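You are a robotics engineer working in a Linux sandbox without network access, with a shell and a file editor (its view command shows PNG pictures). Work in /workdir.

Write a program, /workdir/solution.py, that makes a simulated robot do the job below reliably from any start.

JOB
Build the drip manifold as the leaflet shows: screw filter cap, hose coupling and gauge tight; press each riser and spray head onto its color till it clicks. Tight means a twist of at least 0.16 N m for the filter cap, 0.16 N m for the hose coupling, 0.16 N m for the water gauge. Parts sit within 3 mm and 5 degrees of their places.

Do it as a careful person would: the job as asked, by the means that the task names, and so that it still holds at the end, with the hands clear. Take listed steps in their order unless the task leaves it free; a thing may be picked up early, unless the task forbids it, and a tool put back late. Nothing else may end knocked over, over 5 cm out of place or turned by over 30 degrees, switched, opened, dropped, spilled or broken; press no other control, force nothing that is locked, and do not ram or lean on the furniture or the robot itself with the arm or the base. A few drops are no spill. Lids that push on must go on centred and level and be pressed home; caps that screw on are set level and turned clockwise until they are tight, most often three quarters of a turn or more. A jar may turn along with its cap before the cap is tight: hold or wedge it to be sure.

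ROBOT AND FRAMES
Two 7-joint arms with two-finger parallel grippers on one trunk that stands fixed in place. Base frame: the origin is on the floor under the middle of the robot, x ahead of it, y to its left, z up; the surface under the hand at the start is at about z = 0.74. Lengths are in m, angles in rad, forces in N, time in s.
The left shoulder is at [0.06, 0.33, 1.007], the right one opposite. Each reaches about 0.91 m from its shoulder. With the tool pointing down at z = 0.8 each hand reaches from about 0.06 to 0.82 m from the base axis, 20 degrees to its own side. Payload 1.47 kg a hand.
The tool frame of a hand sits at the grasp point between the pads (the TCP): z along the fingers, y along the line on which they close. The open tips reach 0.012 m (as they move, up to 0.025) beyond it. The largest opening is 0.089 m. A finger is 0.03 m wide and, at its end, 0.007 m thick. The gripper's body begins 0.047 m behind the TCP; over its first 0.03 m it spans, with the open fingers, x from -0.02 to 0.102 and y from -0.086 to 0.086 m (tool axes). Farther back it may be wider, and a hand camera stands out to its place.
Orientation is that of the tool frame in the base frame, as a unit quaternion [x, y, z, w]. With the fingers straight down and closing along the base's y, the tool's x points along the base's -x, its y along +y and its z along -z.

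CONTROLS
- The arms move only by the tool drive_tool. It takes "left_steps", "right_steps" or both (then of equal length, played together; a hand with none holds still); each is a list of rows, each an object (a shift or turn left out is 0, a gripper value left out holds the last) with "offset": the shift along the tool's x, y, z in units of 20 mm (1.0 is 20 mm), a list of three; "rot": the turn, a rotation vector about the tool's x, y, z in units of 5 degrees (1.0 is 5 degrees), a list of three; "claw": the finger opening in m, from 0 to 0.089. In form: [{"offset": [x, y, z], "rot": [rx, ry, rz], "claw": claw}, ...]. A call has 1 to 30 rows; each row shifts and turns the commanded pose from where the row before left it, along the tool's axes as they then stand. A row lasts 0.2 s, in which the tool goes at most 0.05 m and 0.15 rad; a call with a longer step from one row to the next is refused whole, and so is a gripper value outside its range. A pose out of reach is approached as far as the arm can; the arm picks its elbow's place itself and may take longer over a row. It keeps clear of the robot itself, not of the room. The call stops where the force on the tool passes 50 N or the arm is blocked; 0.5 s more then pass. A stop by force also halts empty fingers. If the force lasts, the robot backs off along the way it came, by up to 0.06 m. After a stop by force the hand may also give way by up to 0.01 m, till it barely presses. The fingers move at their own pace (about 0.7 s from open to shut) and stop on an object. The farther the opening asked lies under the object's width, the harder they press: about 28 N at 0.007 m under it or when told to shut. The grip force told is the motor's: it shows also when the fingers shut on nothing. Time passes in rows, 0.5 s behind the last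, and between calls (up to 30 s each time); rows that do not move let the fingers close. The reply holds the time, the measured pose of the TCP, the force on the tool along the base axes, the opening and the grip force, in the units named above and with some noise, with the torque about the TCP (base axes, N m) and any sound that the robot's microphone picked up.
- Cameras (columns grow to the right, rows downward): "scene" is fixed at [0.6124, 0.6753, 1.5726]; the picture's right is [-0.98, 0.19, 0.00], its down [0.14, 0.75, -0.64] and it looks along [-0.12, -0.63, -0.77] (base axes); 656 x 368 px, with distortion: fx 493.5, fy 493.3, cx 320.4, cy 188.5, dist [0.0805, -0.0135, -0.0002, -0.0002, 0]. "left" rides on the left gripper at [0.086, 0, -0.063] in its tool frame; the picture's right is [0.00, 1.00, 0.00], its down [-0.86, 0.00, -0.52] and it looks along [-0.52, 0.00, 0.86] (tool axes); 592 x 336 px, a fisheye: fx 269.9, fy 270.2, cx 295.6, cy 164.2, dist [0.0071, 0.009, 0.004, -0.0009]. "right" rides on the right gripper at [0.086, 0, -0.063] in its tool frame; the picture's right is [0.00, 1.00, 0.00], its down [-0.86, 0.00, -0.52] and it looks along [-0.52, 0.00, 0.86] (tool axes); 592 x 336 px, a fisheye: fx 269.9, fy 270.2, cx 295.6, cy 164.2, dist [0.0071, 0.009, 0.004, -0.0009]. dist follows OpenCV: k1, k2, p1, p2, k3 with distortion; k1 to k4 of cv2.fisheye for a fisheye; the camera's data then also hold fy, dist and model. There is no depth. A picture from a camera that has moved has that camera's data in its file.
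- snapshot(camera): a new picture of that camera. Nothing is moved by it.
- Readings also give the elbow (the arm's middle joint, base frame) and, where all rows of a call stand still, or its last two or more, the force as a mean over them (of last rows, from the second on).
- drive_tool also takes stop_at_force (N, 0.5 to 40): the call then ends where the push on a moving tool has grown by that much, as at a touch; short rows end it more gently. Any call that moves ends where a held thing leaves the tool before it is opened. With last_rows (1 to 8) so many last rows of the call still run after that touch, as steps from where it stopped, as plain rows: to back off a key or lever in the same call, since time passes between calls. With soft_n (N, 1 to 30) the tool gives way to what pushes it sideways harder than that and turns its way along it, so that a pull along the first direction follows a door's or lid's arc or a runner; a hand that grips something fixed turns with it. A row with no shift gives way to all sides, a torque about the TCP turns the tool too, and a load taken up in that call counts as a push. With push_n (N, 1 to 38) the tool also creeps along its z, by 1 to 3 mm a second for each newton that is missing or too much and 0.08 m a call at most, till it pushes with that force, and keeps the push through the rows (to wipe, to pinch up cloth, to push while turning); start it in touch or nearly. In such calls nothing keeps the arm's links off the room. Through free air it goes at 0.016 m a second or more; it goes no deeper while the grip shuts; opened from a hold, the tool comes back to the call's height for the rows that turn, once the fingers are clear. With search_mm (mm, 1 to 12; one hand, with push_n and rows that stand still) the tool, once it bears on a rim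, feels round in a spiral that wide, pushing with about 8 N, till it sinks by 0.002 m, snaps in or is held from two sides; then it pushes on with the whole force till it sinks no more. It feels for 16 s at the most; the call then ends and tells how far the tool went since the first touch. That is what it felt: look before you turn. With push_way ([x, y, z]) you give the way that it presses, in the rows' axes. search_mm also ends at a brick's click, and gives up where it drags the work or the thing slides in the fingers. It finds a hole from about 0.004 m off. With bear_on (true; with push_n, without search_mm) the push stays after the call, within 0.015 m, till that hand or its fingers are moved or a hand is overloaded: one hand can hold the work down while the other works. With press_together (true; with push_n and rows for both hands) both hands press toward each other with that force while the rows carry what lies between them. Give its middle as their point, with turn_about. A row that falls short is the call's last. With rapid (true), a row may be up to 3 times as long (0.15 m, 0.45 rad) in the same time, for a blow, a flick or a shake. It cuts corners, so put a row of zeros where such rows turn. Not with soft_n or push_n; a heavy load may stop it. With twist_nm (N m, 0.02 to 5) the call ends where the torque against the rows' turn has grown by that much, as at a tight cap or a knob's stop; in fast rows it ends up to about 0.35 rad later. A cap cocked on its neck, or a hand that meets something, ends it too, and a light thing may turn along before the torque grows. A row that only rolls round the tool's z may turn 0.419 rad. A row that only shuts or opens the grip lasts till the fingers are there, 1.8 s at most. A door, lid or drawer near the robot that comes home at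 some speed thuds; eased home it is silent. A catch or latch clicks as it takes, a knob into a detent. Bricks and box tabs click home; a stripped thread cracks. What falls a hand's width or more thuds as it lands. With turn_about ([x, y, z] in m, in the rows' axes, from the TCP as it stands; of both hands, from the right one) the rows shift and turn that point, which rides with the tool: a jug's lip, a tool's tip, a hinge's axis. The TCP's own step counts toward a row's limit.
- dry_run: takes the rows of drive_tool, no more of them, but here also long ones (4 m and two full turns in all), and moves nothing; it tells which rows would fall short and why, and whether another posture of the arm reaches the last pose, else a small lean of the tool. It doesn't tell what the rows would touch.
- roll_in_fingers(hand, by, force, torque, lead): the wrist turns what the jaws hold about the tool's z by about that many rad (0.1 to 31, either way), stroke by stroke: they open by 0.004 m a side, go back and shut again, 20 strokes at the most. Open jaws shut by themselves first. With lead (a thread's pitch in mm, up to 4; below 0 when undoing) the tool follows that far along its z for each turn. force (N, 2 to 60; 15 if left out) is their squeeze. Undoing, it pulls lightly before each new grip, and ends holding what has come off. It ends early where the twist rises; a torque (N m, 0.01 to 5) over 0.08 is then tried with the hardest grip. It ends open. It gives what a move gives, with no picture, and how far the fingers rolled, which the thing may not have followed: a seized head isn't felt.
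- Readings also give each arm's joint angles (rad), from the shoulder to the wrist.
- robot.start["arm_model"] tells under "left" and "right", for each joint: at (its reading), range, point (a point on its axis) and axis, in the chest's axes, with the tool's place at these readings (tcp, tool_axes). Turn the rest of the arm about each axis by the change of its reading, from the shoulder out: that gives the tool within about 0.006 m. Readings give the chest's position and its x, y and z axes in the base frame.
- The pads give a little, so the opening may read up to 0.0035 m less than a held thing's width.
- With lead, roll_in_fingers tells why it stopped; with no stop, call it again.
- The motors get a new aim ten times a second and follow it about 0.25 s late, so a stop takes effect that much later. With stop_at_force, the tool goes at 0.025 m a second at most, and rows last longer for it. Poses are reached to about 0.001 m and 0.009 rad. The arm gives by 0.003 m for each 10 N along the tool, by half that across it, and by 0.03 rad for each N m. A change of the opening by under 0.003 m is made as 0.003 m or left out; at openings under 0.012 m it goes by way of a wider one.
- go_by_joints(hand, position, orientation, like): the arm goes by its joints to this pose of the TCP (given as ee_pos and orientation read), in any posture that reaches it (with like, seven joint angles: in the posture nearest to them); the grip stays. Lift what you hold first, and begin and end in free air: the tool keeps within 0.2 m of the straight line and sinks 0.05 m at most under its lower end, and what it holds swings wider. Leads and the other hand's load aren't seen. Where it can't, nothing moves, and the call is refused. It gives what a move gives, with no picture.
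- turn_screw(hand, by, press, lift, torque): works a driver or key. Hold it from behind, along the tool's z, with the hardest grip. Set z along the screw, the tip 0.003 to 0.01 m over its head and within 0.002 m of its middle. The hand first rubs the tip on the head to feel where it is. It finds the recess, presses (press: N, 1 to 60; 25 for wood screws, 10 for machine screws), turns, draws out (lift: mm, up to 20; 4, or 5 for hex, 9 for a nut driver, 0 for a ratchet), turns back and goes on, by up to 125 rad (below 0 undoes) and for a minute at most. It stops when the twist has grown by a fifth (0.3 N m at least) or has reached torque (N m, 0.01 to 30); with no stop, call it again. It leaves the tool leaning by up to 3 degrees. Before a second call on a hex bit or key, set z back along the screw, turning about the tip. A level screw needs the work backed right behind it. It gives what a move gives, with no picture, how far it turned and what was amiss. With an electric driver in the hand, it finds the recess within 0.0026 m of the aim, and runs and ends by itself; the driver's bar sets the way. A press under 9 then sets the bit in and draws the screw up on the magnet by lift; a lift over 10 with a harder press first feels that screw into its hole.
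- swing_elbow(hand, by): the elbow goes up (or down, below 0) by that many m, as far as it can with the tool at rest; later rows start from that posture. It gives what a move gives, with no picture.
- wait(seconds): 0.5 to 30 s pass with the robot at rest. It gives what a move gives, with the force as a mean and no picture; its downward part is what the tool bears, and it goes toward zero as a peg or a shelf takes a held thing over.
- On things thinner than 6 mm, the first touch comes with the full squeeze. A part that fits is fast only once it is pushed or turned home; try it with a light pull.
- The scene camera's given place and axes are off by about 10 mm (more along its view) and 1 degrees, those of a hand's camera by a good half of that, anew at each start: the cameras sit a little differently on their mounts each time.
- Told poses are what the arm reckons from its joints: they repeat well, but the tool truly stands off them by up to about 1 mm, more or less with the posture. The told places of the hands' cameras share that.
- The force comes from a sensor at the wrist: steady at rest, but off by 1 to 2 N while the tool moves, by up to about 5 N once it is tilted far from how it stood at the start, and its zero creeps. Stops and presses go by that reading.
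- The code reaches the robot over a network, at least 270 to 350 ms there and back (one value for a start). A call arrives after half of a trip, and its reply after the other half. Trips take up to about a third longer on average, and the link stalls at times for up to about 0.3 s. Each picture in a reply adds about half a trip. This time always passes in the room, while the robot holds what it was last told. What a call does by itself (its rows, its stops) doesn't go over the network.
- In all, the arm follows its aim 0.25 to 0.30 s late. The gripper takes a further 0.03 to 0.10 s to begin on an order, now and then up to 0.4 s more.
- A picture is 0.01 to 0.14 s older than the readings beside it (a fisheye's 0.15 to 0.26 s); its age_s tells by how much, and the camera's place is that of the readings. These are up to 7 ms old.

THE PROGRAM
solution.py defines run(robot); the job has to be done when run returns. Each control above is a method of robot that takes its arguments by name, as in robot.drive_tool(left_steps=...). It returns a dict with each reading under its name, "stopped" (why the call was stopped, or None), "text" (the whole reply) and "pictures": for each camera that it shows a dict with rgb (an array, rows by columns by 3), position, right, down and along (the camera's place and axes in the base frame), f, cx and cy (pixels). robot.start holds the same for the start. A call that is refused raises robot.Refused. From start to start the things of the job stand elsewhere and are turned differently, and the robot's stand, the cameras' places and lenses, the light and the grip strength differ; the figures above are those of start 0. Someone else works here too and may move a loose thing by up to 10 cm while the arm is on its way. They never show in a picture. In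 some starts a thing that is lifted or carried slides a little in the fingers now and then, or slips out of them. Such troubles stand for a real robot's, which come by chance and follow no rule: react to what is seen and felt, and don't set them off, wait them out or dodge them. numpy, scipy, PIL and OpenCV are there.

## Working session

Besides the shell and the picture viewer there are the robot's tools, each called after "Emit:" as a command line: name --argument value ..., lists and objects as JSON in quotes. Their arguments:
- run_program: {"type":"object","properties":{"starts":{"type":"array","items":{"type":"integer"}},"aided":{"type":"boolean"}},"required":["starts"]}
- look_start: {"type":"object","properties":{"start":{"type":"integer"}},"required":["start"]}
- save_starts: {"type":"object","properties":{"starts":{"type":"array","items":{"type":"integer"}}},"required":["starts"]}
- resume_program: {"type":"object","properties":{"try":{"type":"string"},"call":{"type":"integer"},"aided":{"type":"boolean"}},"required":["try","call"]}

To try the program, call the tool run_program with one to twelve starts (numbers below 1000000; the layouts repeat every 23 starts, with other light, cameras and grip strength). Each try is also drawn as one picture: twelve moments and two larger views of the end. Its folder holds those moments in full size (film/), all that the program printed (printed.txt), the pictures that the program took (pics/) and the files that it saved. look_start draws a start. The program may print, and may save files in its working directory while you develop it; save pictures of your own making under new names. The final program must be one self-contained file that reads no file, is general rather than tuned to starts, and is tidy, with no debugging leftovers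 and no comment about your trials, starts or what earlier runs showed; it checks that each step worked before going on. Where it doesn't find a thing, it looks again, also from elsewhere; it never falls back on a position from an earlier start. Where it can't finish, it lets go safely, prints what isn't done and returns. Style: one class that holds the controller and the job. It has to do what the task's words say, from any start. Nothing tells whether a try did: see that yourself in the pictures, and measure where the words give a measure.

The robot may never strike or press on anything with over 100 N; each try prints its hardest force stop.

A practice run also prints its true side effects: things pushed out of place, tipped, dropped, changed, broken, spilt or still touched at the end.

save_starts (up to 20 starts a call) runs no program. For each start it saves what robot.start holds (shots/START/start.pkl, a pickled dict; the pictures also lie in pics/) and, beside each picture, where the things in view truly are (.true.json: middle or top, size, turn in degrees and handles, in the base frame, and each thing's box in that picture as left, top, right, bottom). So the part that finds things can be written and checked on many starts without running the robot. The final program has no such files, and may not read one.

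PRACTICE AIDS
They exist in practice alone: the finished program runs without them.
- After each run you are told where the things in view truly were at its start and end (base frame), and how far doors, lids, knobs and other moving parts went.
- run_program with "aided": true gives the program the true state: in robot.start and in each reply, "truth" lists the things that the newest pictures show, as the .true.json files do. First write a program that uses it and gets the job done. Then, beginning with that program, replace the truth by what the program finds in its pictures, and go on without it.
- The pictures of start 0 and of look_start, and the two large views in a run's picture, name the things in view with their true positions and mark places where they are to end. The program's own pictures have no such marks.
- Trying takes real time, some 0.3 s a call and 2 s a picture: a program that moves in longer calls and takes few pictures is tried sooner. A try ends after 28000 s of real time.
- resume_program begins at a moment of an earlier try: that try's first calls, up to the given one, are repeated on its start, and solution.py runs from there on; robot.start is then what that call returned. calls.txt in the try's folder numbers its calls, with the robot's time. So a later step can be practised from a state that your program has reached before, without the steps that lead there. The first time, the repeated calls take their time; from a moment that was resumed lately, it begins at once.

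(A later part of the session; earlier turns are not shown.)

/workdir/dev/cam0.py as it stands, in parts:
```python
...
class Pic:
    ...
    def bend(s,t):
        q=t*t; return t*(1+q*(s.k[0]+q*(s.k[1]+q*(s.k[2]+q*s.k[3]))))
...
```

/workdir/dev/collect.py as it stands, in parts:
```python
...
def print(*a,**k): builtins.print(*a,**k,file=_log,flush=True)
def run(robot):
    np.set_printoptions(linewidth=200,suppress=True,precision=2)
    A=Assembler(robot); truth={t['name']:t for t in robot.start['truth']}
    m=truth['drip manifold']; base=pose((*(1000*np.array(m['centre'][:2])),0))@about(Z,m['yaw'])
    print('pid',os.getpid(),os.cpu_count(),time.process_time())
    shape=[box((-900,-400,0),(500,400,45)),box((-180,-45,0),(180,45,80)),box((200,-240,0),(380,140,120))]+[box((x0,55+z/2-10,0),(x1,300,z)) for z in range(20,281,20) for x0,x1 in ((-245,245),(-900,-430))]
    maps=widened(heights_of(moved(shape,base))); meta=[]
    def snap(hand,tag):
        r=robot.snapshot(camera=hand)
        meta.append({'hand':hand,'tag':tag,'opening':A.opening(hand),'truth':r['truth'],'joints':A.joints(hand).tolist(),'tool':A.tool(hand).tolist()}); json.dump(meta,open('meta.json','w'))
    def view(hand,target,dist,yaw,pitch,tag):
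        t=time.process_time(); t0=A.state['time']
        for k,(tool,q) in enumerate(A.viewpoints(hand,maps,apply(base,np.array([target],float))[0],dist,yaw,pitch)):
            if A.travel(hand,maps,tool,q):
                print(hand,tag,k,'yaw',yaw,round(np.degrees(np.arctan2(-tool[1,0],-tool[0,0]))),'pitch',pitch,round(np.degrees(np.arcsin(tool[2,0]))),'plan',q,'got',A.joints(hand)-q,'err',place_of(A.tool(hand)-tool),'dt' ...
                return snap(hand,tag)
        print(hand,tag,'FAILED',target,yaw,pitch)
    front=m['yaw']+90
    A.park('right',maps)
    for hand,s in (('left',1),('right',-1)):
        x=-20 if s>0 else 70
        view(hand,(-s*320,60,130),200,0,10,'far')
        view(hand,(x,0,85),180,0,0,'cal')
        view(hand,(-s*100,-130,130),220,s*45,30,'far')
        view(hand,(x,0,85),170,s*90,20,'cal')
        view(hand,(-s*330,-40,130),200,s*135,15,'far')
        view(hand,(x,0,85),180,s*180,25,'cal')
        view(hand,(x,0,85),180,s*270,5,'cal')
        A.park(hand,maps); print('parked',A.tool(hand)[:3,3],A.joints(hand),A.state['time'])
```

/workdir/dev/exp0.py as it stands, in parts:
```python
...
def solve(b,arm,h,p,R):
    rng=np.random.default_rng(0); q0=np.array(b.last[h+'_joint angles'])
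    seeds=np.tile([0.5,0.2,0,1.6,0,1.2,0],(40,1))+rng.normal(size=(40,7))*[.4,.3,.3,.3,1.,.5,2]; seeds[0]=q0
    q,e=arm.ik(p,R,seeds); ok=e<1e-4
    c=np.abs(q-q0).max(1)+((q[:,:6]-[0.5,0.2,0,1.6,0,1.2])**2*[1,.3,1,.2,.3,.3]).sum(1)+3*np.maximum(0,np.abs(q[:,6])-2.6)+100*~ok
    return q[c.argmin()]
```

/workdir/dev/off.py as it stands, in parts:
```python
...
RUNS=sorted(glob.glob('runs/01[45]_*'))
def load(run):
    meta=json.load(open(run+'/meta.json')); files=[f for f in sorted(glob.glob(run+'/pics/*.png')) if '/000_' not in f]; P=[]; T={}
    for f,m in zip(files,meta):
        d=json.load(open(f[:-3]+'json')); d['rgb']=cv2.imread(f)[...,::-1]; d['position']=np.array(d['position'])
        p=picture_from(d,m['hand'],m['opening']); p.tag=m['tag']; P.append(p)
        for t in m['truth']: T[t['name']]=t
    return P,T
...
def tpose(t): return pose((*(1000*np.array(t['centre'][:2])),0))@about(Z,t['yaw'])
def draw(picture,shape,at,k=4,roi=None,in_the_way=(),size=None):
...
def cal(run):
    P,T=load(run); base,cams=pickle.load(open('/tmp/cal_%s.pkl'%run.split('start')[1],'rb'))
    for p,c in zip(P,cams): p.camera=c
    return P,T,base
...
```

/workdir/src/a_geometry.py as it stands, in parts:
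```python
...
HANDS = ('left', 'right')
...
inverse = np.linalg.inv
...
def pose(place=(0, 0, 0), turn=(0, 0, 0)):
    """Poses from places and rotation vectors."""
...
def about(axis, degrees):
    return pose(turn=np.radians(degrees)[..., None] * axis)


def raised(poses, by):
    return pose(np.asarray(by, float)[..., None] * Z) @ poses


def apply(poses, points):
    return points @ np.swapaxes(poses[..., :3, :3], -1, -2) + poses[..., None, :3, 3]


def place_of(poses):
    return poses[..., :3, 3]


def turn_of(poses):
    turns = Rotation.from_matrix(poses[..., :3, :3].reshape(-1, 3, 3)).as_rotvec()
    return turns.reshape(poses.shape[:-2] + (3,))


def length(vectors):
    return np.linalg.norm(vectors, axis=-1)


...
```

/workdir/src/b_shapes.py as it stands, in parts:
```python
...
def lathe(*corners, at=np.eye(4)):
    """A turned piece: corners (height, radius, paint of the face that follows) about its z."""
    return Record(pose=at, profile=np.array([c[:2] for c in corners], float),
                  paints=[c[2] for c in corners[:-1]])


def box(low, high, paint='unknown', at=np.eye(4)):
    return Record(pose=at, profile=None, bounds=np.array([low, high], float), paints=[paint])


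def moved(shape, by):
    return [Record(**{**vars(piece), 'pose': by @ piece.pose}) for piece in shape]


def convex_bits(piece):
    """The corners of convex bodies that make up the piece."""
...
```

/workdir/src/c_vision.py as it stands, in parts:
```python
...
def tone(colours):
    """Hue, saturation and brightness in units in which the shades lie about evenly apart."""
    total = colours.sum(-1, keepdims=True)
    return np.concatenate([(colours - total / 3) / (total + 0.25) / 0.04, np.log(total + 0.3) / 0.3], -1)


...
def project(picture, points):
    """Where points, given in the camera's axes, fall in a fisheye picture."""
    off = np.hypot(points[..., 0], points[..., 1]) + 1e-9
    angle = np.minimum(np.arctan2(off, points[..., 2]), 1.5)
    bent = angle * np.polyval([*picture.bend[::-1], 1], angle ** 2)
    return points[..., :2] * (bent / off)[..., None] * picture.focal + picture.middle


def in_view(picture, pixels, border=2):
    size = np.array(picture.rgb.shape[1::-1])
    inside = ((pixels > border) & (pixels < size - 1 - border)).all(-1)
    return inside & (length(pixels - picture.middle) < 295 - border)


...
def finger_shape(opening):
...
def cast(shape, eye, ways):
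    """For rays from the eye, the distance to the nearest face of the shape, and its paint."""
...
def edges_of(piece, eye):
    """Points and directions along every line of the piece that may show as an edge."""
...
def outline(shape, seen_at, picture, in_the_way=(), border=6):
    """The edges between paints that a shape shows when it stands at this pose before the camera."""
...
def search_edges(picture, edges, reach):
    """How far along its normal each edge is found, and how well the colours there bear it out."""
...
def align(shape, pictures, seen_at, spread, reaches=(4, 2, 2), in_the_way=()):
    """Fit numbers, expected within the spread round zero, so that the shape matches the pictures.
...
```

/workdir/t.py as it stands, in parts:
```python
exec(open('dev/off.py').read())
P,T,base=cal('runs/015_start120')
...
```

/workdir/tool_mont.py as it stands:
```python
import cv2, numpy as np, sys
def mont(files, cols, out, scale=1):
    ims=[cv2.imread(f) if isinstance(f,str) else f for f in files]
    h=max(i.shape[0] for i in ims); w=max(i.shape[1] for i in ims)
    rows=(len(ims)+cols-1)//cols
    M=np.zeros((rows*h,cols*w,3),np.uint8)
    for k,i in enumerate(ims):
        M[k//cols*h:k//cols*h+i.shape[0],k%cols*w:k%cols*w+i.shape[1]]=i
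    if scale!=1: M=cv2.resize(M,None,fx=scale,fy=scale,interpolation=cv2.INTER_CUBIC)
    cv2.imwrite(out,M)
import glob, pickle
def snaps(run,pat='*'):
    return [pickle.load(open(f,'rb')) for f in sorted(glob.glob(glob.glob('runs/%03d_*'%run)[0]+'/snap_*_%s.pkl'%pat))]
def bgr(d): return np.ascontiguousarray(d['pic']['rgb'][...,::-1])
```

View /workdir/v/a.png

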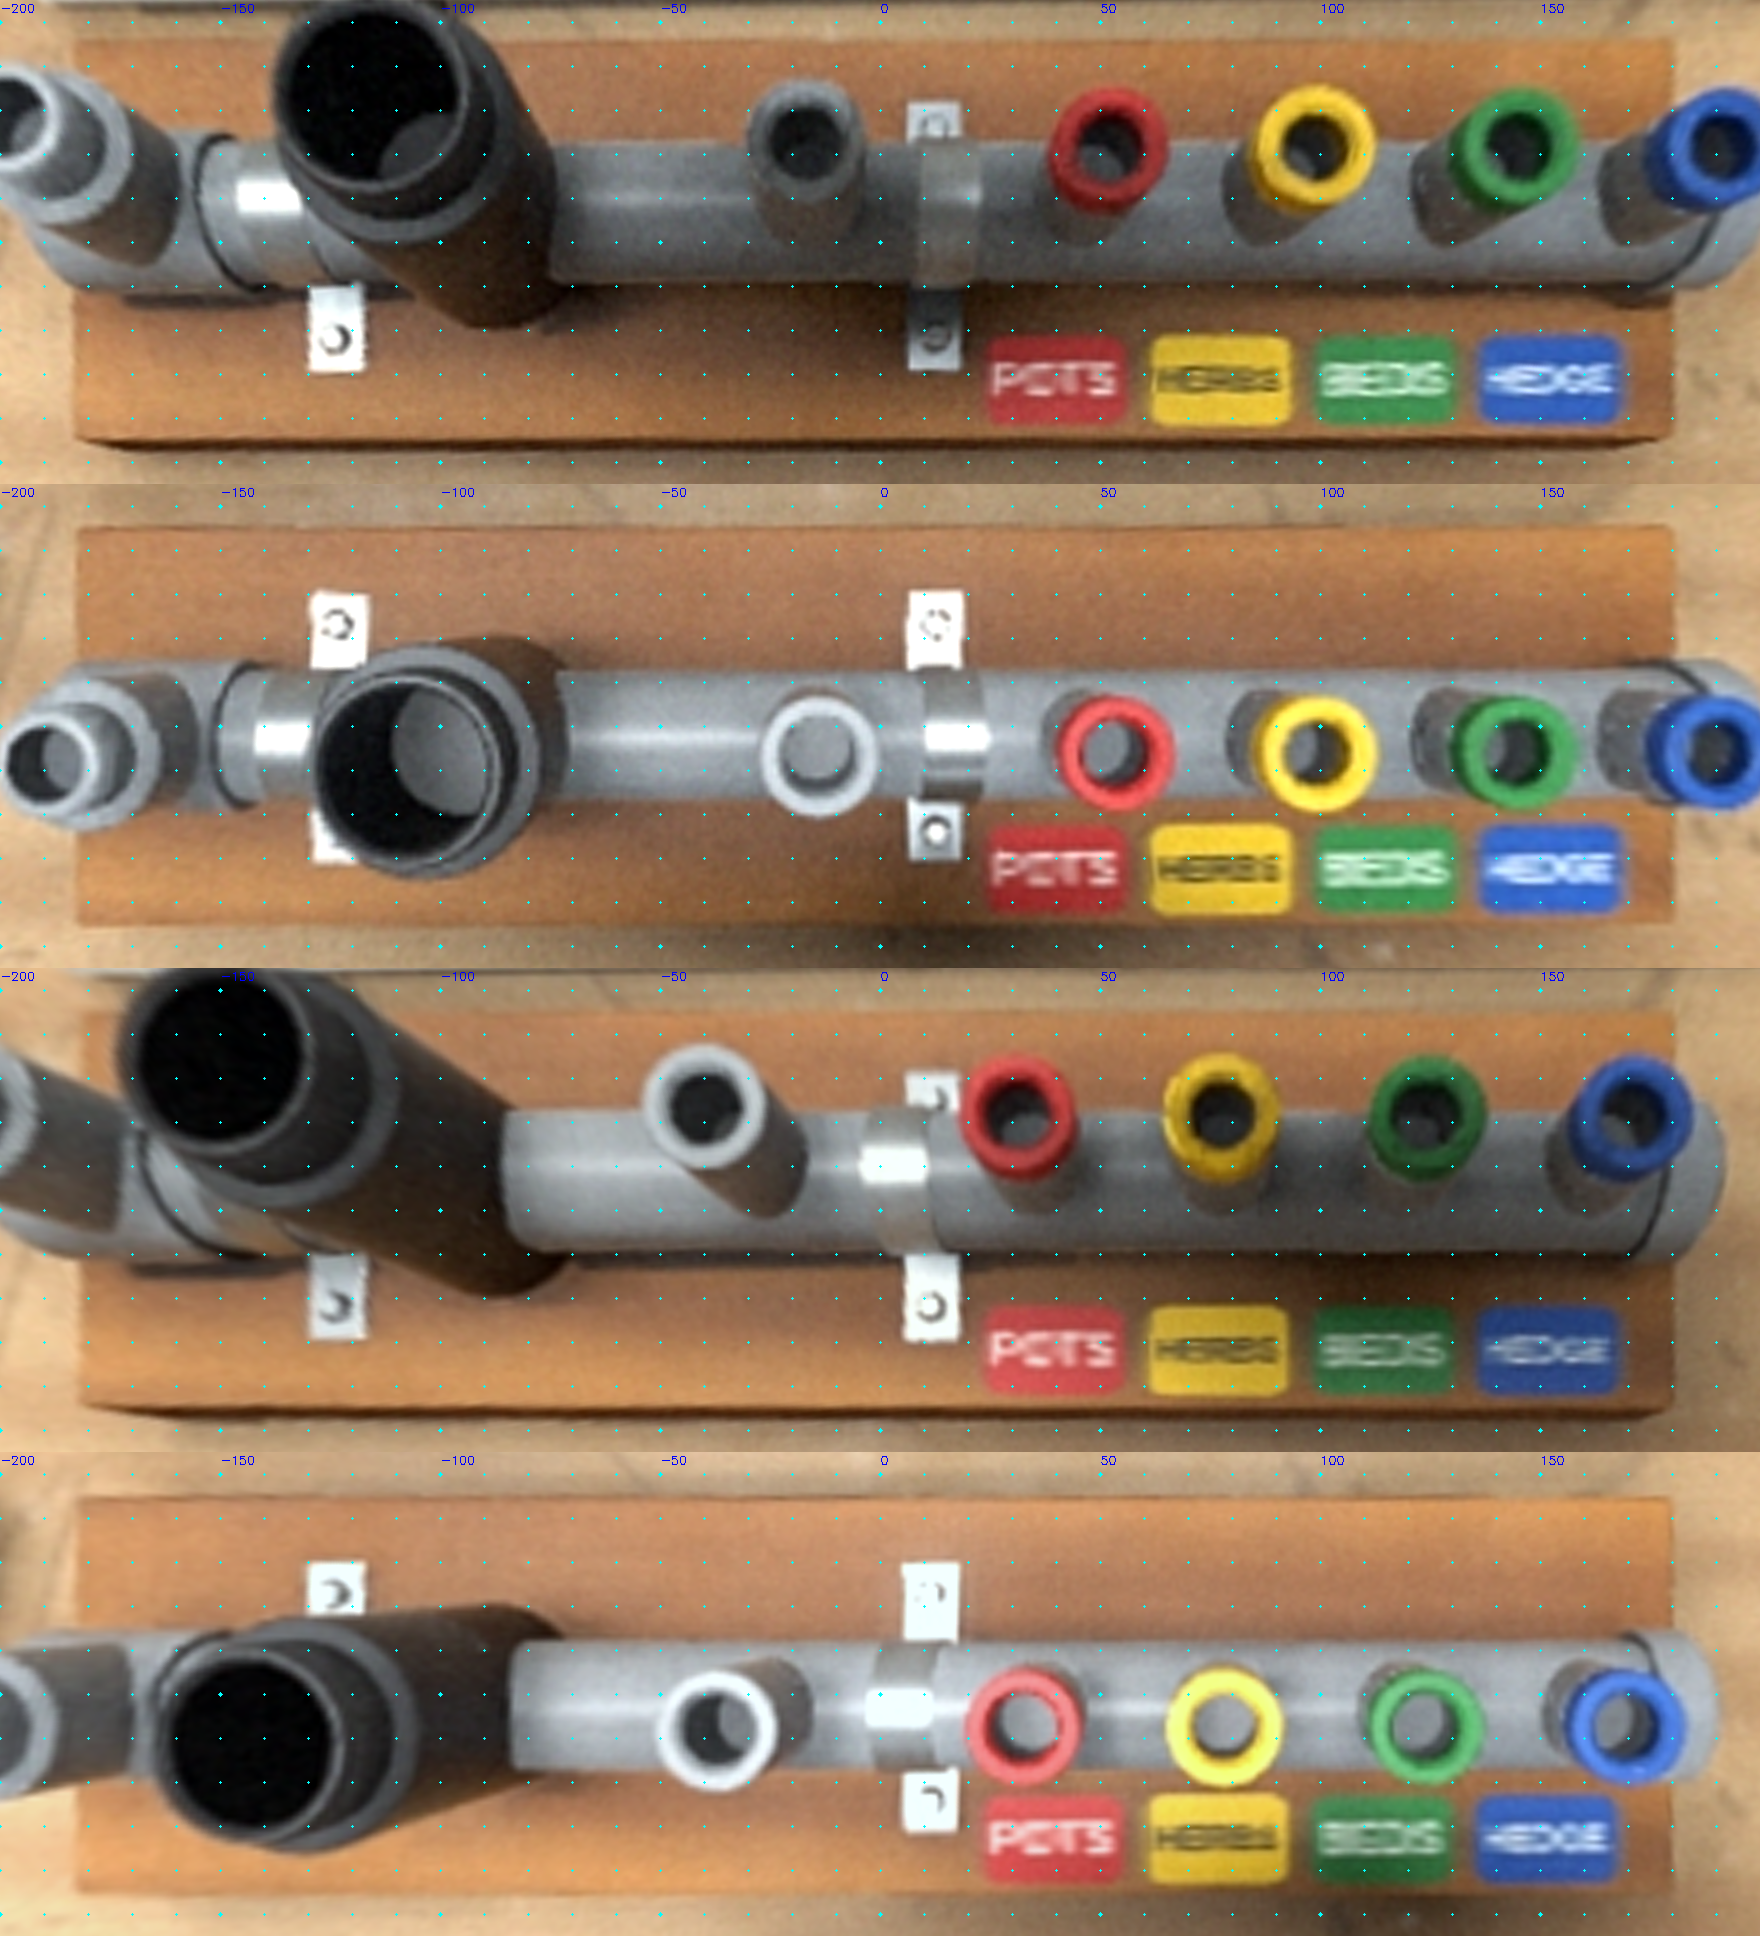

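```bash
cd /workdir && cat > dev/dims.py <<'E'
exec(open('dev/off.py').read())
from scipy.spatial import cKDTree
def manifold(d):
    d=Record(**d); S=[d.s0+k*d.ds for k in range(4)]
    return [box((-d.bx,-d.by,0),(d.bx,d.by,d.bz),'board'),
     *(box((x-d.tx,d.ty-d.tw,d.bz),(x+d.tx,d.ty+d.tw,d.bz+.3),c) for c,x in zip(COLOURS,S)),
     lathe((d.p0,0,'grey'),(d.p0,d.er,'grey'),(d.p1,d.er,'grey'),(d.p1,d.pr,'grey'),(d.p2,d.pr,'grey'),(d.p2,d.cr,'grey'),(d.p3,d.cr,'grey'),(d.p3,0),at=pose(d.pz*Z)@about(Y,90)),
     lathe((31,d.ir,'grey'),(d.iz,d.ir,'grey'),(d.iz,d.inr,'grey'),(d.it,d.inr,'grey'),(d.it,0),at=pose(d.ix*X)),
     lathe((d.bz,d.fr,'black'),(d.fz,d.fr,'black'),(d.fz,d.fnr,'black'),(d.ft,d.fnr,'black'),(d.ft,0),at=pose(d.fx*X)),
     lathe((31,d.gr,'grey'),(d.gt,d.gr,'grey'),(d.gt,0),at=pose(d.gx*X)),
     *(lathe((31,d.sr0,'grey'),(d.sz,d.sr0,c),(d.sz,d.sr,c),(d.st,d.sr,c),(d.st,d.sh,c),(d.sz2,d.sh,'grey'),(50,d.sh,'grey'),(50,0),at=pose(x*X)) for c,x in zip(COLOURS,S))]
D=dict(s0=40,ds=37,bx=180,by=45,bz=17,tx=16,ty=-31.5,tw=10,p0=-168,er=15.5,p1=-135,pr=13.5,p2=162,cr=15.5,p3=175,pz=31,ir=13.5,iz=60.5,inr=9.7,it=72,ix=-150,fr=21,fz=69,fnr=16.5,ft=80,fx=-85,gr=11,gt=64,gx=-15,sr0=10,sz=56.5,sr=10.3,st=61,sh=6.3,sz2=58)
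names=list(D); data=[]
for run in RUNS:
    P,T,base=cal(run); data.append(Record(P=P,base=base,T=T,m={h:inverse([p for p in P if p.hand==h][0].told)@[p for p in P if p.hand==h][0].camera for h in HANDS},run=run))
def allpts(shape,eye): return np.vstack([edges_of(p,eye)[0] for p in shape])
nd=len(names)
for it in range(5):
    shape=manifold(D); H=np.zeros((nd+16*len(data),)*2); g=np.zeros(len(H)); tot=0;cnt=0;rs=[]
    pert=[manifold({**D,n:D[n]+1e-4}) for n in names]
    for r,R in enumerate(data):
        for p in R.P:
            p.camera=p.told@R.m[p.hand]; at=inverse(p.camera)@R.base; e=outline(shape,at,p)
            if len(e.points)<30: continue
            eye=place_of(inverse(at)); J=np.zeros((len(e.points),nd+16*len(data)))
            base_pts=[edges_of(q,eye)[0] for q in shape]; A=np.vstack(base_pts); idx=cKDTree(A).query(e.points)[1]
            for k,s in enumerate(pert):
                B=[b if (np.array_equal(q.pose,q0.pose) and np.array_equal(q.profile if q.profile is not None else q.bounds,q0.profile if q0.profile is not None else q0.bounds)) else edges_of(q,eye)[0] for q,q0,b in zip(s,shape,base_pts)]
                B=np.vstack([b if len(b)==len(b0) else b0 for b,b0 in zip(B,base_pts)])
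                J[:,k]=((project(p,apply(at,B[idx]))-e.pixels)*e.normals).sum(1)/1e-4
            o=nd+16*r; sc=[1,1,1,.01,.01,.01]
            for k,j in enumerate((0,1,2,5)):
                v=np.zeros(6); v[j]=1e-3*sc[j]; J[:,o+k]=((project(p,apply(at@pose(v[:3],v[3:]),e.points))-e.pixels)*e.normals).sum(1)/1e-3
            for j in range(6):
                v=np.zeros(6); v[j]=1e-3*sc[j]; J[:,o+4+6*HANDS.index(p.hand)+j]=((project(p,apply(inverse(pose(v[:3],v[3:]))@at,e.points))-e.pixels)*e.normals).sum(1)/1e-3
            miss,w=search_edges(p,e,3 if it<2 else 2); w=w/(1+(miss/(1 if it<2 else .5))**2)
            H+=(J.T*w)@J; g+=(J.T*w)@miss; tot+=w.sum(); cnt+=len(w); rs.append((w*miss**2).sum())
    H+=np.eye(len(H))*1; 
    for n in ('ft','gx'): k=names.index(n); H[k,k]+=1e8 if n=='gx' else 0
    for r,R in enumerate(data): o=nd+16*r+2; H[o,o]+=1e6; g[o]-=1e6*R.base[2,3]
    s=np.linalg.solve(H,g)
    for k,n in enumerate(names): D[n]+=s[k]
    for r,R in enumerate(data):
        v=s[nd+16*r:][:16]; R.base=R.base@pose(v[:3],v[3]*.01*Z)
        for k,h in enumerate(HANDS): R.m[h]=R.m[h]@pose(v[4+6*k:7+6*k],.01*v[7+6*k:10+6*k])
    print(it,tot/cnt,np.sqrt(sum(rs)/tot),' '.join('%s=%.2f'%kv for kv in D.items()),flush=True)
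print(' '.join('%s:%.2f'%(n,v) for n,v in zip(names,np.sqrt(np.diag(inverse(H))))))
for R in data:
    t=R.T['drip manifold']; print(R.run,place_of(inverse(tpose(t))@R.base),np.degrees(turn_of(inverse(tpose(t))@R.base))[2].round(2),*(np.r_[place_of(R.m[h]),np.degrees(turn_of(R.m[h]))] for h in HANDS))
    pickle.dump((R.base,[p.told@R.m[p.hand] for p in R.P]),open('/tmp/cal_%s.pkl'%R.run.split('start')[1],'wb'))
E
time ./py dev/dims.py
```

```text
0 0.36840133836021743 0.6723117996746598 s0=40.12 ds=37.01 bx=179.62 by=44.79 bz=17.20 tx=15.63 ty=-32.03 tw=9.91 p0=-168.34 er=15.42 p1=-134.63 pr=13.51 p2=163.28 cr=15.47 p3=174.89 pz=30.72 ir=13.69 iz=59.62 inr=9.09 it=70.69 ix=-149.63 fr=20.92 fz=68.46 fnr=16.11 ft=79.03 fx=-84.84 gr=10.79 gt=63.30 gx=-15.00 sr0=10.06 sz=56.02 sr=10.27 st=60.46 sh=6.28 sz2=58.58
1 0.3973650634206243 0.5931725994250511 s0=40.14 ds=37.01 bx=179.47 by=44.72 bz=17.51 tx=15.56 ty=-32.11 tw=9.90 p0=-168.58 er=15.36 p1=-134.57 pr=13.50 p2=163.95 cr=15.51 p3=174.73 pz=30.99 ir=13.81 iz=59.49 inr=8.27 it=70.86 ix=-149.60 fr=20.84 fz=68.64 fnr=15.88 ft=79.03 fx=-84.77 gr=10.74 gt=63.25 gx=-15.00 sr0=10.09 sz=56.14 sr=10.26 st=60.58 sh=6.27 sz2=59.17
2 0.31574425274779727 0.40792556041347056 s0=40.13 ds=36.99 bx=179.43 by=44.70 bz=17.64 tx=15.58 ty=-32.10 tw=9.89 p0=-168.61 er=15.39 p1=-134.52 pr=13.51 p2=164.16 cr=15.58 p3=174.59 pz=31.09 ir=13.90 iz=59.42 inr=7.59 it=71.17 ix=-149.79 fr=20.85 fz=68.70 fnr=15.87 ft=79.01 fx=-84.77 gr=10.75 gt=63.42 gx=-15.00 sr0=10.15 sz=56.21 sr=10.30 st=60.73 sh=6.27 sz2=59.41
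3 0.32143681973099486 0.39766640919800306 s0=40.11 ds=36.98 bx=179.41 by=44.68 bz=17.72 tx=15.59 ty=-32.09 tw=9.89 p0=-168.63 er=15.41 p1=-134.53 pr=13.50 p2=164.33 cr=15.63 p3=174.47 pz=31.17 ir=13.96 iz=59.37 inr=7.09 it=71.50 ix=-149.96 fr=20.86 fz=68.71 fnr=15.84 ft=79.03 fx=-84.77 gr=10.75 gt=63.51 gx=-15.00 sr0=10.19 sz=56.26 sr=10.32 st=60.82 sh=6.27 sz2=59.54
4 0.3254591753030999 0.3907439795504298 s0=40.11 ds=36.97 bx=179.40 by=44.68 bz=17.76 tx=15.60 ty=-32.08 tw=9.89 p0=-168.64 er=15.42 p1=-134.54 pr=13.50 p2=164.44 cr=15.68 p3=174.39 pz=31.21 ir=13.98 iz=59.46 inr=6.85 it=71.66 ix=-150.00 fr=20.87 fz=68.72 fnr=15.82 ft=79.05 fx=-84.78 gr=10.75 gt=63.57 gx=-15.00 sr0=10.22 sz=56.30 sr=10.33 st=60.88 sh=6.27 sz2=59.62
s0:0.07 ds:0.01 bx:0.09 by:0.04 bz:0.08 tx:0.04 ty:0.03 tw:0.02 p0:0.16 er:0.07 p1:0.28 pr:0.04 p2:0.20 cr:0.06 p3:0.12 pz:0.12 ir:0.08 iz:0.27 inr:0.13 it:0.22 ix:0.17 fr:0.07 fz:0.26 fnr:0.14 ft:0.21 fx:0.10 gr:0.12 gt:0.30 gx:0.00 sr0:0.03 sz:0.08 sr:0.02 st:0.08 sh:0.02 sz2:0.10
runs/014_start100 [-0.12  0.43  0.  ] -0.47 [-1.19 -6.79 -4.73  0.04  0.59 -0.46] [1.   6.91 2.68 0.48 0.23 0.87]
runs/014_start103 [ 0.31 -0.15 -0.  ] 0.06 [ 1.15  0.75  6.39  0.35 -0.32 -0.52] [-4.44  1.3   0.19 -0.13  0.38 -0.24]
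runs/015_start115 [-0.52  0.08 -0.  ] 0.08 [ 1.01 -0.41  6.1  -0.34  0.5  -0.25] [ 2.64 -4.37 -9.24  0.12 -0.11 -0.34]
runs/015_start120 [-0.67 -0.71  0.  ] 0.15 [-4.77  6.76  3.2  -0.29 -0.29 -0.03] [-0.39  3.6  11.43  0.32  0.06 -0.03]
runs/015_start125 [ 0.66  0.53 -0.  ] 0.27 [ 0.66 -3.01  5.09 -0.43  0.05  0.24] [ 2.19 -4.24 14.24 -0.6  -0.04  0.69]
runs/015_start128 [ 0.68  0.31 -0.  ] -0.14 [ 5.8  -2.52  4.26 -0.05 -0.12  0.  ] [-4.81  0.8  -3.79  0.12 -0.22  0.19]
runs/015_start131 [ 0.81 -0.1  -0.  ] 0.43 [-5.51  2.41  1.41  0.23 -0.06 -0.27] [ 3.51  0.53 -5.83  0.03 -0.08 -0.34]
runs/015_start137 [ 0.24 -0.25 -0.  ] -0.19 [-1.57  3.38 -6.66 -0.47 -0.17 -0.31] [ 1.46 -0.13 -1.27  0.11  0.18  0.07]
real	0m27.055s
user	0m48.836s
sys	0m0.953s
```

```bash
cd /workdir && cat > src/b2_parts.py <<'E'


# ---------------------------------------------------------------- the kit

COLOURS = ('red', 'yellow', 'green', 'blue')
INLET, HOUSING, GAUGE_PORT = -150, -85, -15
SOCKETS = dict(zip(COLOURS, (40, 77, 114, 151)))
RISER_LENGTHS = dict(zip(COLOURS, (66, 81, 96, 111)))
RISER_FOOT = 50
MANIFOLD = [
    box((-179.6, -44.8, 0), (179.6, 44.8, 18), 'board'),
    lathe((-169, 0, 'grey'), (-169, 15.5, 'grey'), (-134.5, 15.5, 'grey'), (-134.5, 13.5, 'grey'),
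          (164.5, 13.5, 'grey'), (164.5, 15.7, 'grey'), (174.5, 15.7, 'grey'), (174.5, 0),
          at=pose(31.4 * Z) @ about(Y, 90)),
    lathe((31, 14, 'grey'), (60, 14, 'grey'), (60, 9.7, 'grey'), (72, 9.7, 'grey'), (72, 0),
          at=pose(INLET * X)),
    lathe((18, 20.9, 'black'), (69, 20.9, 'black'), (69, 16, 'black'), (79.5, 16, 'black'), (79.5, 0),
          at=pose(HOUSING * X)),
    lathe((31, 10.8, 'grey'), (64, 10.8, 'grey'), (64, 0), at=pose(GAUGE_PORT * X)),
    *(box((x - 15.6, -42, 18), (x + 15.6, -22.2, 18.3), colour) for colour, x in SOCKETS.items()),
    *(lathe((31, 10.3, 'grey'), (56.5, 10.3, colour), (61.1, 10.3, colour), (61.1, 6.3, colour),
            (59.9, 6.3, 'grey'), (RISER_FOOT, 6.3, 'grey'), (RISER_FOOT, 0), at=pose(x * X))
      for colour, x in SOCKETS.items()),
]
SCREEN = lathe((0, 0, 'unknown'), (0, 12.8, 'orange'), (5, 12.8, 'unknown'), (21.5, 12.8, 'orange'),
               (24.5, 12.8, 'unknown'), (40, 12.8, 'orange'), (46, 12.8, 'orange'), (46, 0))
CAP = lathe((0, 0, 'black'), (0, 22, 'black'), (28, 22, 'black'), (28, 0))
COUPLING = lathe((0, 0, 'brass'), (0, 15, 'brass'), (14, 15, 'brass'), (14, 12.5, 'brass'),
                 (17, 12.5, 'brass'), (17, 8.7, 'brass'), (28.5, 8.7, 'brass'), (28.5, 7.5, 'brass'),
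                 (33, 7.5, 'black'), (35, 7.5, 'brass'), (40, 7.5, 'brass'), (40, 0))
GAUGE = lathe((0, 0, 'brass'), (0, 6.5, 'brass'), (20, 6.5, 'unknown'), (20, 21, 'unknown'),
              (38, 21, 'white'), (38, 0))


def riser_shape(colour):
    top = RISER_LENGTHS[colour]
    return lathe((0, 0, 'black'), (0, 5.8, 'black'), (12, 5.8, colour), (12, 9, colour), (28, 9, colour),
                 (28, 5.8, 'black'), (top - 8, 5.8, 'black'), (top - 8, 3.6, colour), (top, 3.6, colour),
                 (top, 0))


def head_shape(colour):
    return lathe((9, 0, 'black'), (9, 4, 'black'), (1.5, 4, colour), (0, 5.5, colour), (0, 8.2, colour),
                 (13.2, 8.2, colour), (14.7, 6.7, colour), (14.7, 2.3, 'black'), (17.5, 2.3, colour),
                 (20.3, 7.8, colour), (21, 7.8, colour), (21, 0))


def resting(piece, spot, tilt, floor=0.0):
    """The piece's pose when it lies at this tilt with the spot on its axis over the origin."""
    lying = about(Y, tilt) @ pose(-spot * Z)
    return raised(lying, floor - apply(lying, convex_bits(piece).reshape(-1, 3))[:, 2].min())
E
cat > dev/label.py <<'E'
exec(open('dev/off.py').read())
SH={'filter screen':(SCREEN,46),'filter cap':(CAP,28),'hose coupling':(COUPLING,40),'water gauge':(GAUGE,38)}
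for c in COLOURS: SH[c+' riser']=(riser_shape(c),RISER_LENGTHS[c]); SH[c+' spray head']=(head_shape(c),21)
out={}
for run in RUNS:
    P,T,base=cal(run); res={}; ims=[]; line=''
    for n,(piece,L) in SH.items():
        t=T[n]; c=1000*np.array(t['centre']); c[2]=0; best=[]
        near=sorted(P,key=lambda p:length(place_of(p.camera)-c)+1000*(not in_view(p,project(p,apply(inverse(p.camera),c[None])),20)[0]))[:4]
        rest=resting(piece,L/2,t['tilt'],7 if 'riser' in n and t['tilt']<10 else 0)
        for yaw in ([0] if t['tilt']<10 else range(0,360,45)):
            at=lambda v:pose(c+v[...,:1]*X+v[...,1:2]*Y)@about(Z,yaw+v[...,2])@rest
            v,s=align([piece],near,lambda v,p:inverse(p.camera)@at(v),(3,3,20),(5,3,2,2),moved(MANIFOLD,base))
            best.append((s,yaw+v[2],at(v),v))
        best.sort(key=lambda b:-b[0]); s,yaw,at,v=best[0]; res[n]=at
        other=max([b[0] for b in best if abs((b[1]-yaw+180)%360-180)>60]+[0])
        line+=' %s %.2f/%.2f(%.1f %.1f%s)'%(n[:2]+n.split()[-1][:2],s,other,v[0],v[1],' %d'%((yaw-t['yaw']+180)%360-180) if t['tilt']>10 else '')
        ims.append(draw(near[0],[piece],at,size=150))
    print(run[-3:],line,flush=True); out[run]=(res,ims)
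pickle.dump({r:o[0] for r,o in out.items()},open('dev/poses.pkl','wb'))
mont([i for o in out.values() for i in o[1]],12,'v/a.png')
E
time ./py dev/label.py
```

```text
100  fisc 0.12/0.00(2.3 1.4) fica 0.42/0.00(1.0 -0.5) hoco 0.39/0.17(0.8 -0.6 0) waga 0.45/0.00(1.6 0.6) reri 0.58/0.12(0.8 0.0 -67) rehe 0.55/0.46(1.3 0.3 0) yeri 0.41/0.00(0.0 1.7) yehe 0.58/0.49(0.4 1.0 -3) grri 0.48/0.00(0.2 2.1) grhe 0.60/0.43(0.3 0.8 0) blri 0.38/0.00(-0.3 2.4) blhe 0.57/0.46(-0.1 1.3 0)
103  fisc 0.05/0.00(-1.6 -0.4) fica 0.39/0.00(0.1 -0.8) hoco 0.48/0.21(-0.2 0.9 0) waga 0.49/0.00(0.6 0.1) reri 0.31/0.06(1.3 0.5 -69) rehe 0.45/0.37(-0.1 -0.4 0) yeri 0.36/0.00(-0.4 -0.3) yehe 0.49/0.38(0.1 0.1 1) grri 0.21/0.00(0.7 0.3) grhe 0.47/0.35(0.3 0.4 0) blri 0.42/0.00(0.5 -0.7) blhe 0.52/0.37(0.2 0.7 0)
115  fisc 0.07/0.00(1.8 -2.3) fica 0.31/0.00(-1.1 -2.4) hoco 0.32/0.18(-2.2 -3.9 0) waga 0.40/0.00(2.0 -0.2) reri 0.60/0.09(2.3 -0.8 -68) rehe 0.62/0.50(1.1 -0.3 0) yeri 0.21/0.00(1.7 0.6) yehe 0.54/0.38(0.7 -1.6 1) grri 0.47/0.00(2.3 0.0) grhe 0.64/0.48(1.8 -0.4 0) blri 0.20/0.00(2.0 0.6) blhe 0.59/0.45(0.9 0.0 1)
120  fisc 0.12/0.00(0.5 0.3) fica 0.52/0.00(-0.8 0.8) hoco 0.45/0.21(-0.4 0.6 0) waga 0.50/0.00(0.0 0.5) reri 0.47/0.07(-0.7 0.6 -67) rehe 0.61/0.43(-0.7 0.5 0) yeri 0.30/0.00(-0.5 0.8) yehe 0.48/0.35(-0.4 0.7 -2) grri 0.34/0.00(0.6 -0.1) grhe 0.64/0.53(-0.7 0.6 0) blri 0.35/0.00(-0.2 1.6) blhe 0.55/0.47(-0.7 0.5 0)
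125  fisc 0.06/0.00(-5.8 -0.6) fica 0.35/0.00(1.3 -1.2) hoco 0.26/0.18(1.3 0.5 0) waga 0.44/0.00(-0.6 -0.4) reri 0.46/0.08(-0.0 0.4 67) rehe 0.51/0.39(1.0 -0.4 0) yeri 0.32/0.00(0.1 0.1) yehe 0.44/0.33(-0.8 0.5 0) grri 0.35/0.00(0.4 0.3) grhe 0.40/0.38(0.5 -1.0 -4) blri 0.36/0.00(0.1 0.8) blhe 0.49/0.38(-0.0 0.2 3)
128  fisc 0.03/0.00(-0.4 -0.1) fica 0.46/0.00(1.0 -0.3) hoco 0.35/0.14(-0.1 -0.8 0) waga 0.56/0.00(1.0 0.3) reri 0.58/0.14(0.3 -1.0 -67) rehe 0.48/0.33(-0.3 0.2 1) yeri 0.32/0.00(-1.0 -0.1) yehe 0.45/0.41(-0.5 -0.4 1) grri 0.43/0.00(-0.4 -0.6) grhe 0.62/0.48(0.4 -0.6 1) blri 0.39/0.00(-0.4 0.3) blhe 0.30/0.29(-1.4 -0.8 2)
131  fisc 0.04/0.00(-0.5 -1.2) fica 0.37/0.00(-0.2 -0.1) hoco 0.49/0.16(0.2 -0.9 0) waga 0.44/0.00(-1.1 -0.6) reri 0.57/0.14(-0.3 -0.5 67) rehe 0.59/0.43(0.6 -0.3 0) yeri 0.33/0.00(0.5 -1.4) yehe 0.61/0.53(1.1 -0.7 0) grri 0.45/0.00(0.5 -0.5) grhe 0.56/0.41(-0.6 -0.4 0) blri 0.32/0.00(0.4 -0.7) blhe 0.57/0.39(-0.7 -0.1 0)
137  fisc 0.05/0.00(-0.4 -1.8) fica 0.37/0.00(-0.9 -0.9) hoco 0.47/0.17(-0.4 -0.2 0) waga 0.51/0.00(-0.5 -1.4) reri 0.55/0.16(-0.4 -1.1 68) rehe 0.58/0.41(-0.1 -0.9 0) yeri 0.29/0.00(0.2 -0.8) yehe 0.56/0.52(-0.4 -1.4 0) grri 0.39/0.00(0.5 0.1) grhe 0.48/0.40(-6.1 4.1 174) blri 0.34/0.00(0.2 0.2) blhe 0.51/0.44(-0.2 -1.0 1)
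real	0m22.220s
user	0m21.625s
sys	0m0.229s
```

View /workdir/v/a.png

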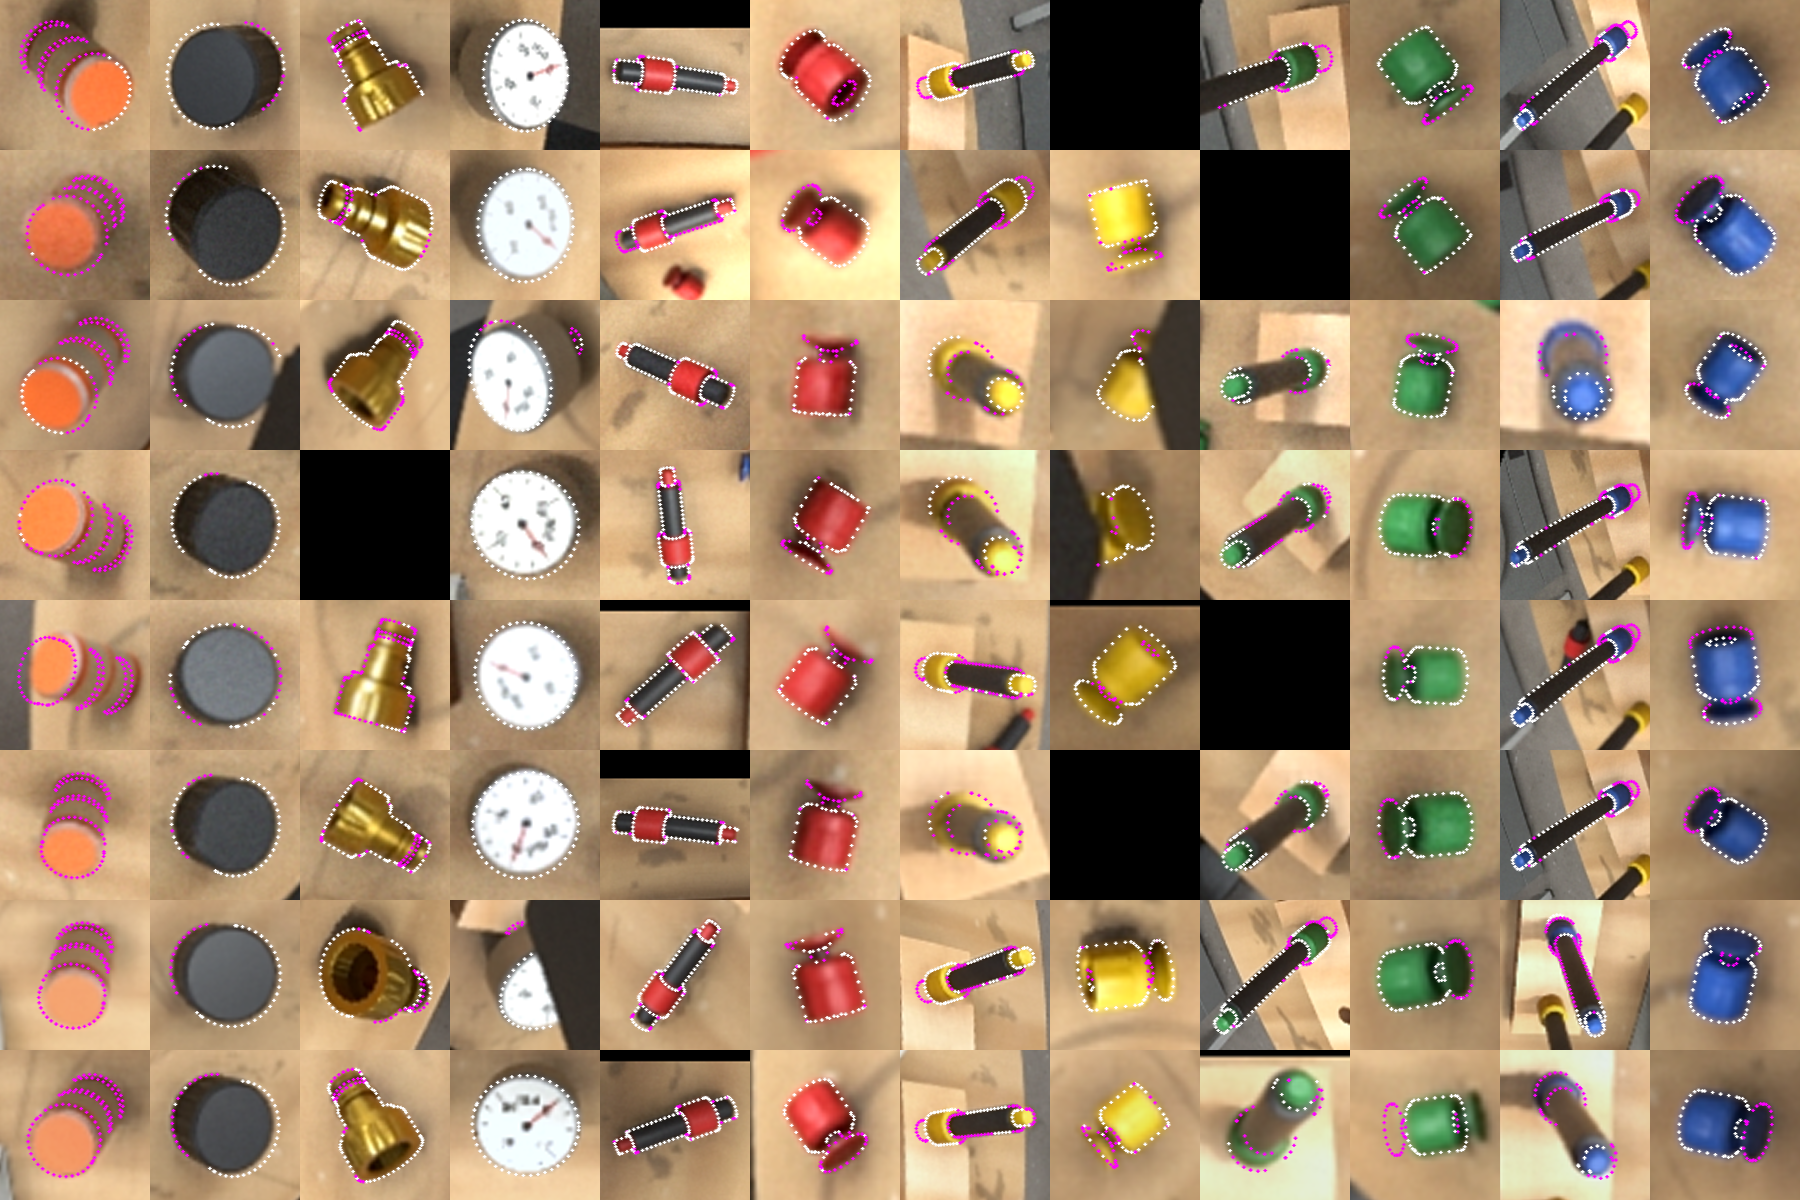

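```bash
cd /workdir && cat > dev/pixels.py <<'E'
exec(open('dev/off.py').read())
SH={'filter screen':lathe((0,0,'unknown'),(0,12.8,'unknown'),(46,12.8,'unknown'),(46,10.5,'orange'),(46,0)),'filter cap':CAP,'hose coupling':COUPLING,'water gauge':GAUGE}
for c in COLOURS: SH[c+' riser']=riser_shape(c); SH[c+' spray head']=head_shape(c)
poses=pickle.load(open('dev/poses.pkl','rb')); names=list(PAINTS); out={}
def rays(p,px):
    d=(px-p.middle)/p.focal; r=length(d); a=r.copy()
    for _ in range(5): a=r/np.polyval([*p.bend[::-1],1],a*a)
    return np.c_[d/(r[:,None]+1e-9)*np.sin(a)[:,None],np.cos(a)]
rng=np.random.default_rng(0)
for run in RUNS:
    P,T,base=cal(run)
    if run.endswith('137'): del poses[run]['green spray head']
    things={n:moved([SH[n]],at) for n,at in poses[run].items()}; things['manifold']=moved(MANIFOLD,base)
    blocks=[]
    for n in ('gauge block','riser block'):
        s=1000*np.array(T[n]['size']); blocks+=[box((-s[0]/2-2,-s[1]/2-2,0),(s[0]/2+2,s[1]/2+2,s[2]+2),at=tpose(T[n]))]
    blocks+=[box((-240,y,0),(240,300,2*(y-40)),at=base) for y in range(60,200,20)]
    world=[q for t in things.values() for q in t]+blocks+[box((-350,-180,-1),(300,40,0),'wood',base)]
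    for p in P:
        allp=world+moved(finger_shape(p.opening),p.tool); eye=place_of(p.camera)
        for n,t in [*things.items(),('table',world[-1:])]:
            pts=np.vstack([convex_bits(q).reshape(-1,3) for q in t]); c=apply(inverse(p.camera),pts)
            if n not in('manifold','table') and length(c).mean()>330: continue
            u=project(p,c); px=rng.uniform(u.min(0),u.max(0),(2500 if n=='manifold' else 300,2)).round(); px=px[in_view(p,px,4)]
            if not len(px): continue
            w=rays(p,np.vstack([px+o for o in ((0,0),(1.5,0),(-1.5,0),(0,1.5),(0,-1.5))]))@p.camera[:3,:3].T
            d,pa=cast(allp,eye,w); d0,_=cast(t,eye,w[:len(px)]); pa=pa.reshape(5,-1); ok=(pa==pa[0]).all(0)&(pa[0]>0)&(d0==d[:len(px)])
            hit=apply(inverse(base),eye+w[:len(px)]*np.minimum(d0,1e4)[:,None])
            if n=='manifold':
                ok&=~((np.abs(hit[:,0]-12)<9)|(np.abs(hit[:,0]+123)<9))&~((hit[:,2]<19)&(np.abs(hit[:,1]+32)<5)&(hit[:,0]>20))
            col=p.rgb[px[ok,1].astype(int),px[ok,0].astype(int)]*p.gains
            for k in np.unique(pa[0][ok]): out.setdefault(names[k],[]).append(col[pa[0][ok]==k])
out={k:np.vstack(v) for k,v in out.items()}; pickle.dump(out,open('dev/pixels.pkl','wb')); print({k:len(v) for k,v in out.items()})
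E
time ./py dev/pixels.py
cat > t.py <<'E'
exec(open('dev/off.py').read())
D=pickle.load(open('dev/pixels.pkl','rb')); rng=np.random.default_rng(0)
C={'wood':(120,160,200),'board':(30,70,140),'red':(0,0,255),'orange':(0,130,255),'brass':(0,110,110),'yellow':(0,255,255),'green':(0,200,0),'blue':(255,60,0),'black':(0,0,0),'grey':(150,150,150),'white':(255,0,255)}
ims=[np.full((800,800,3),255,np.uint8) for _ in range(2)]
for k,v in D.items():
    v=v[rng.choice(len(v),2500)]; t=tone(v); a=(t[:,0]-t[:,2])/2**.5; b=(2*t[:,1]-t[:,0]-t[:,2])/6**.5
    for x,y,z in zip(a,b,t[:,3]):
        cv2.circle(ims[0],(int(350+36*x),int(400-36*y)),1,C[k],-1); cv2.circle(ims[1],(int(350+36*x),int(500-80*z)),1,C[k],-1)
mont(ims,2,'v/a.png')
E
./py t.py
```

```text
{'brass': 3439, 'board': 58080, 'black': 19008, 'grey': 28837, 'wood': 8373, 'orange': 1904, 'red': 6792, 'yellow': 5160, 'green': 5285, 'blue': 4903, 'white': 3077}
real	0m15.993s
user	0m15.207s
sys	0m0.779s
```

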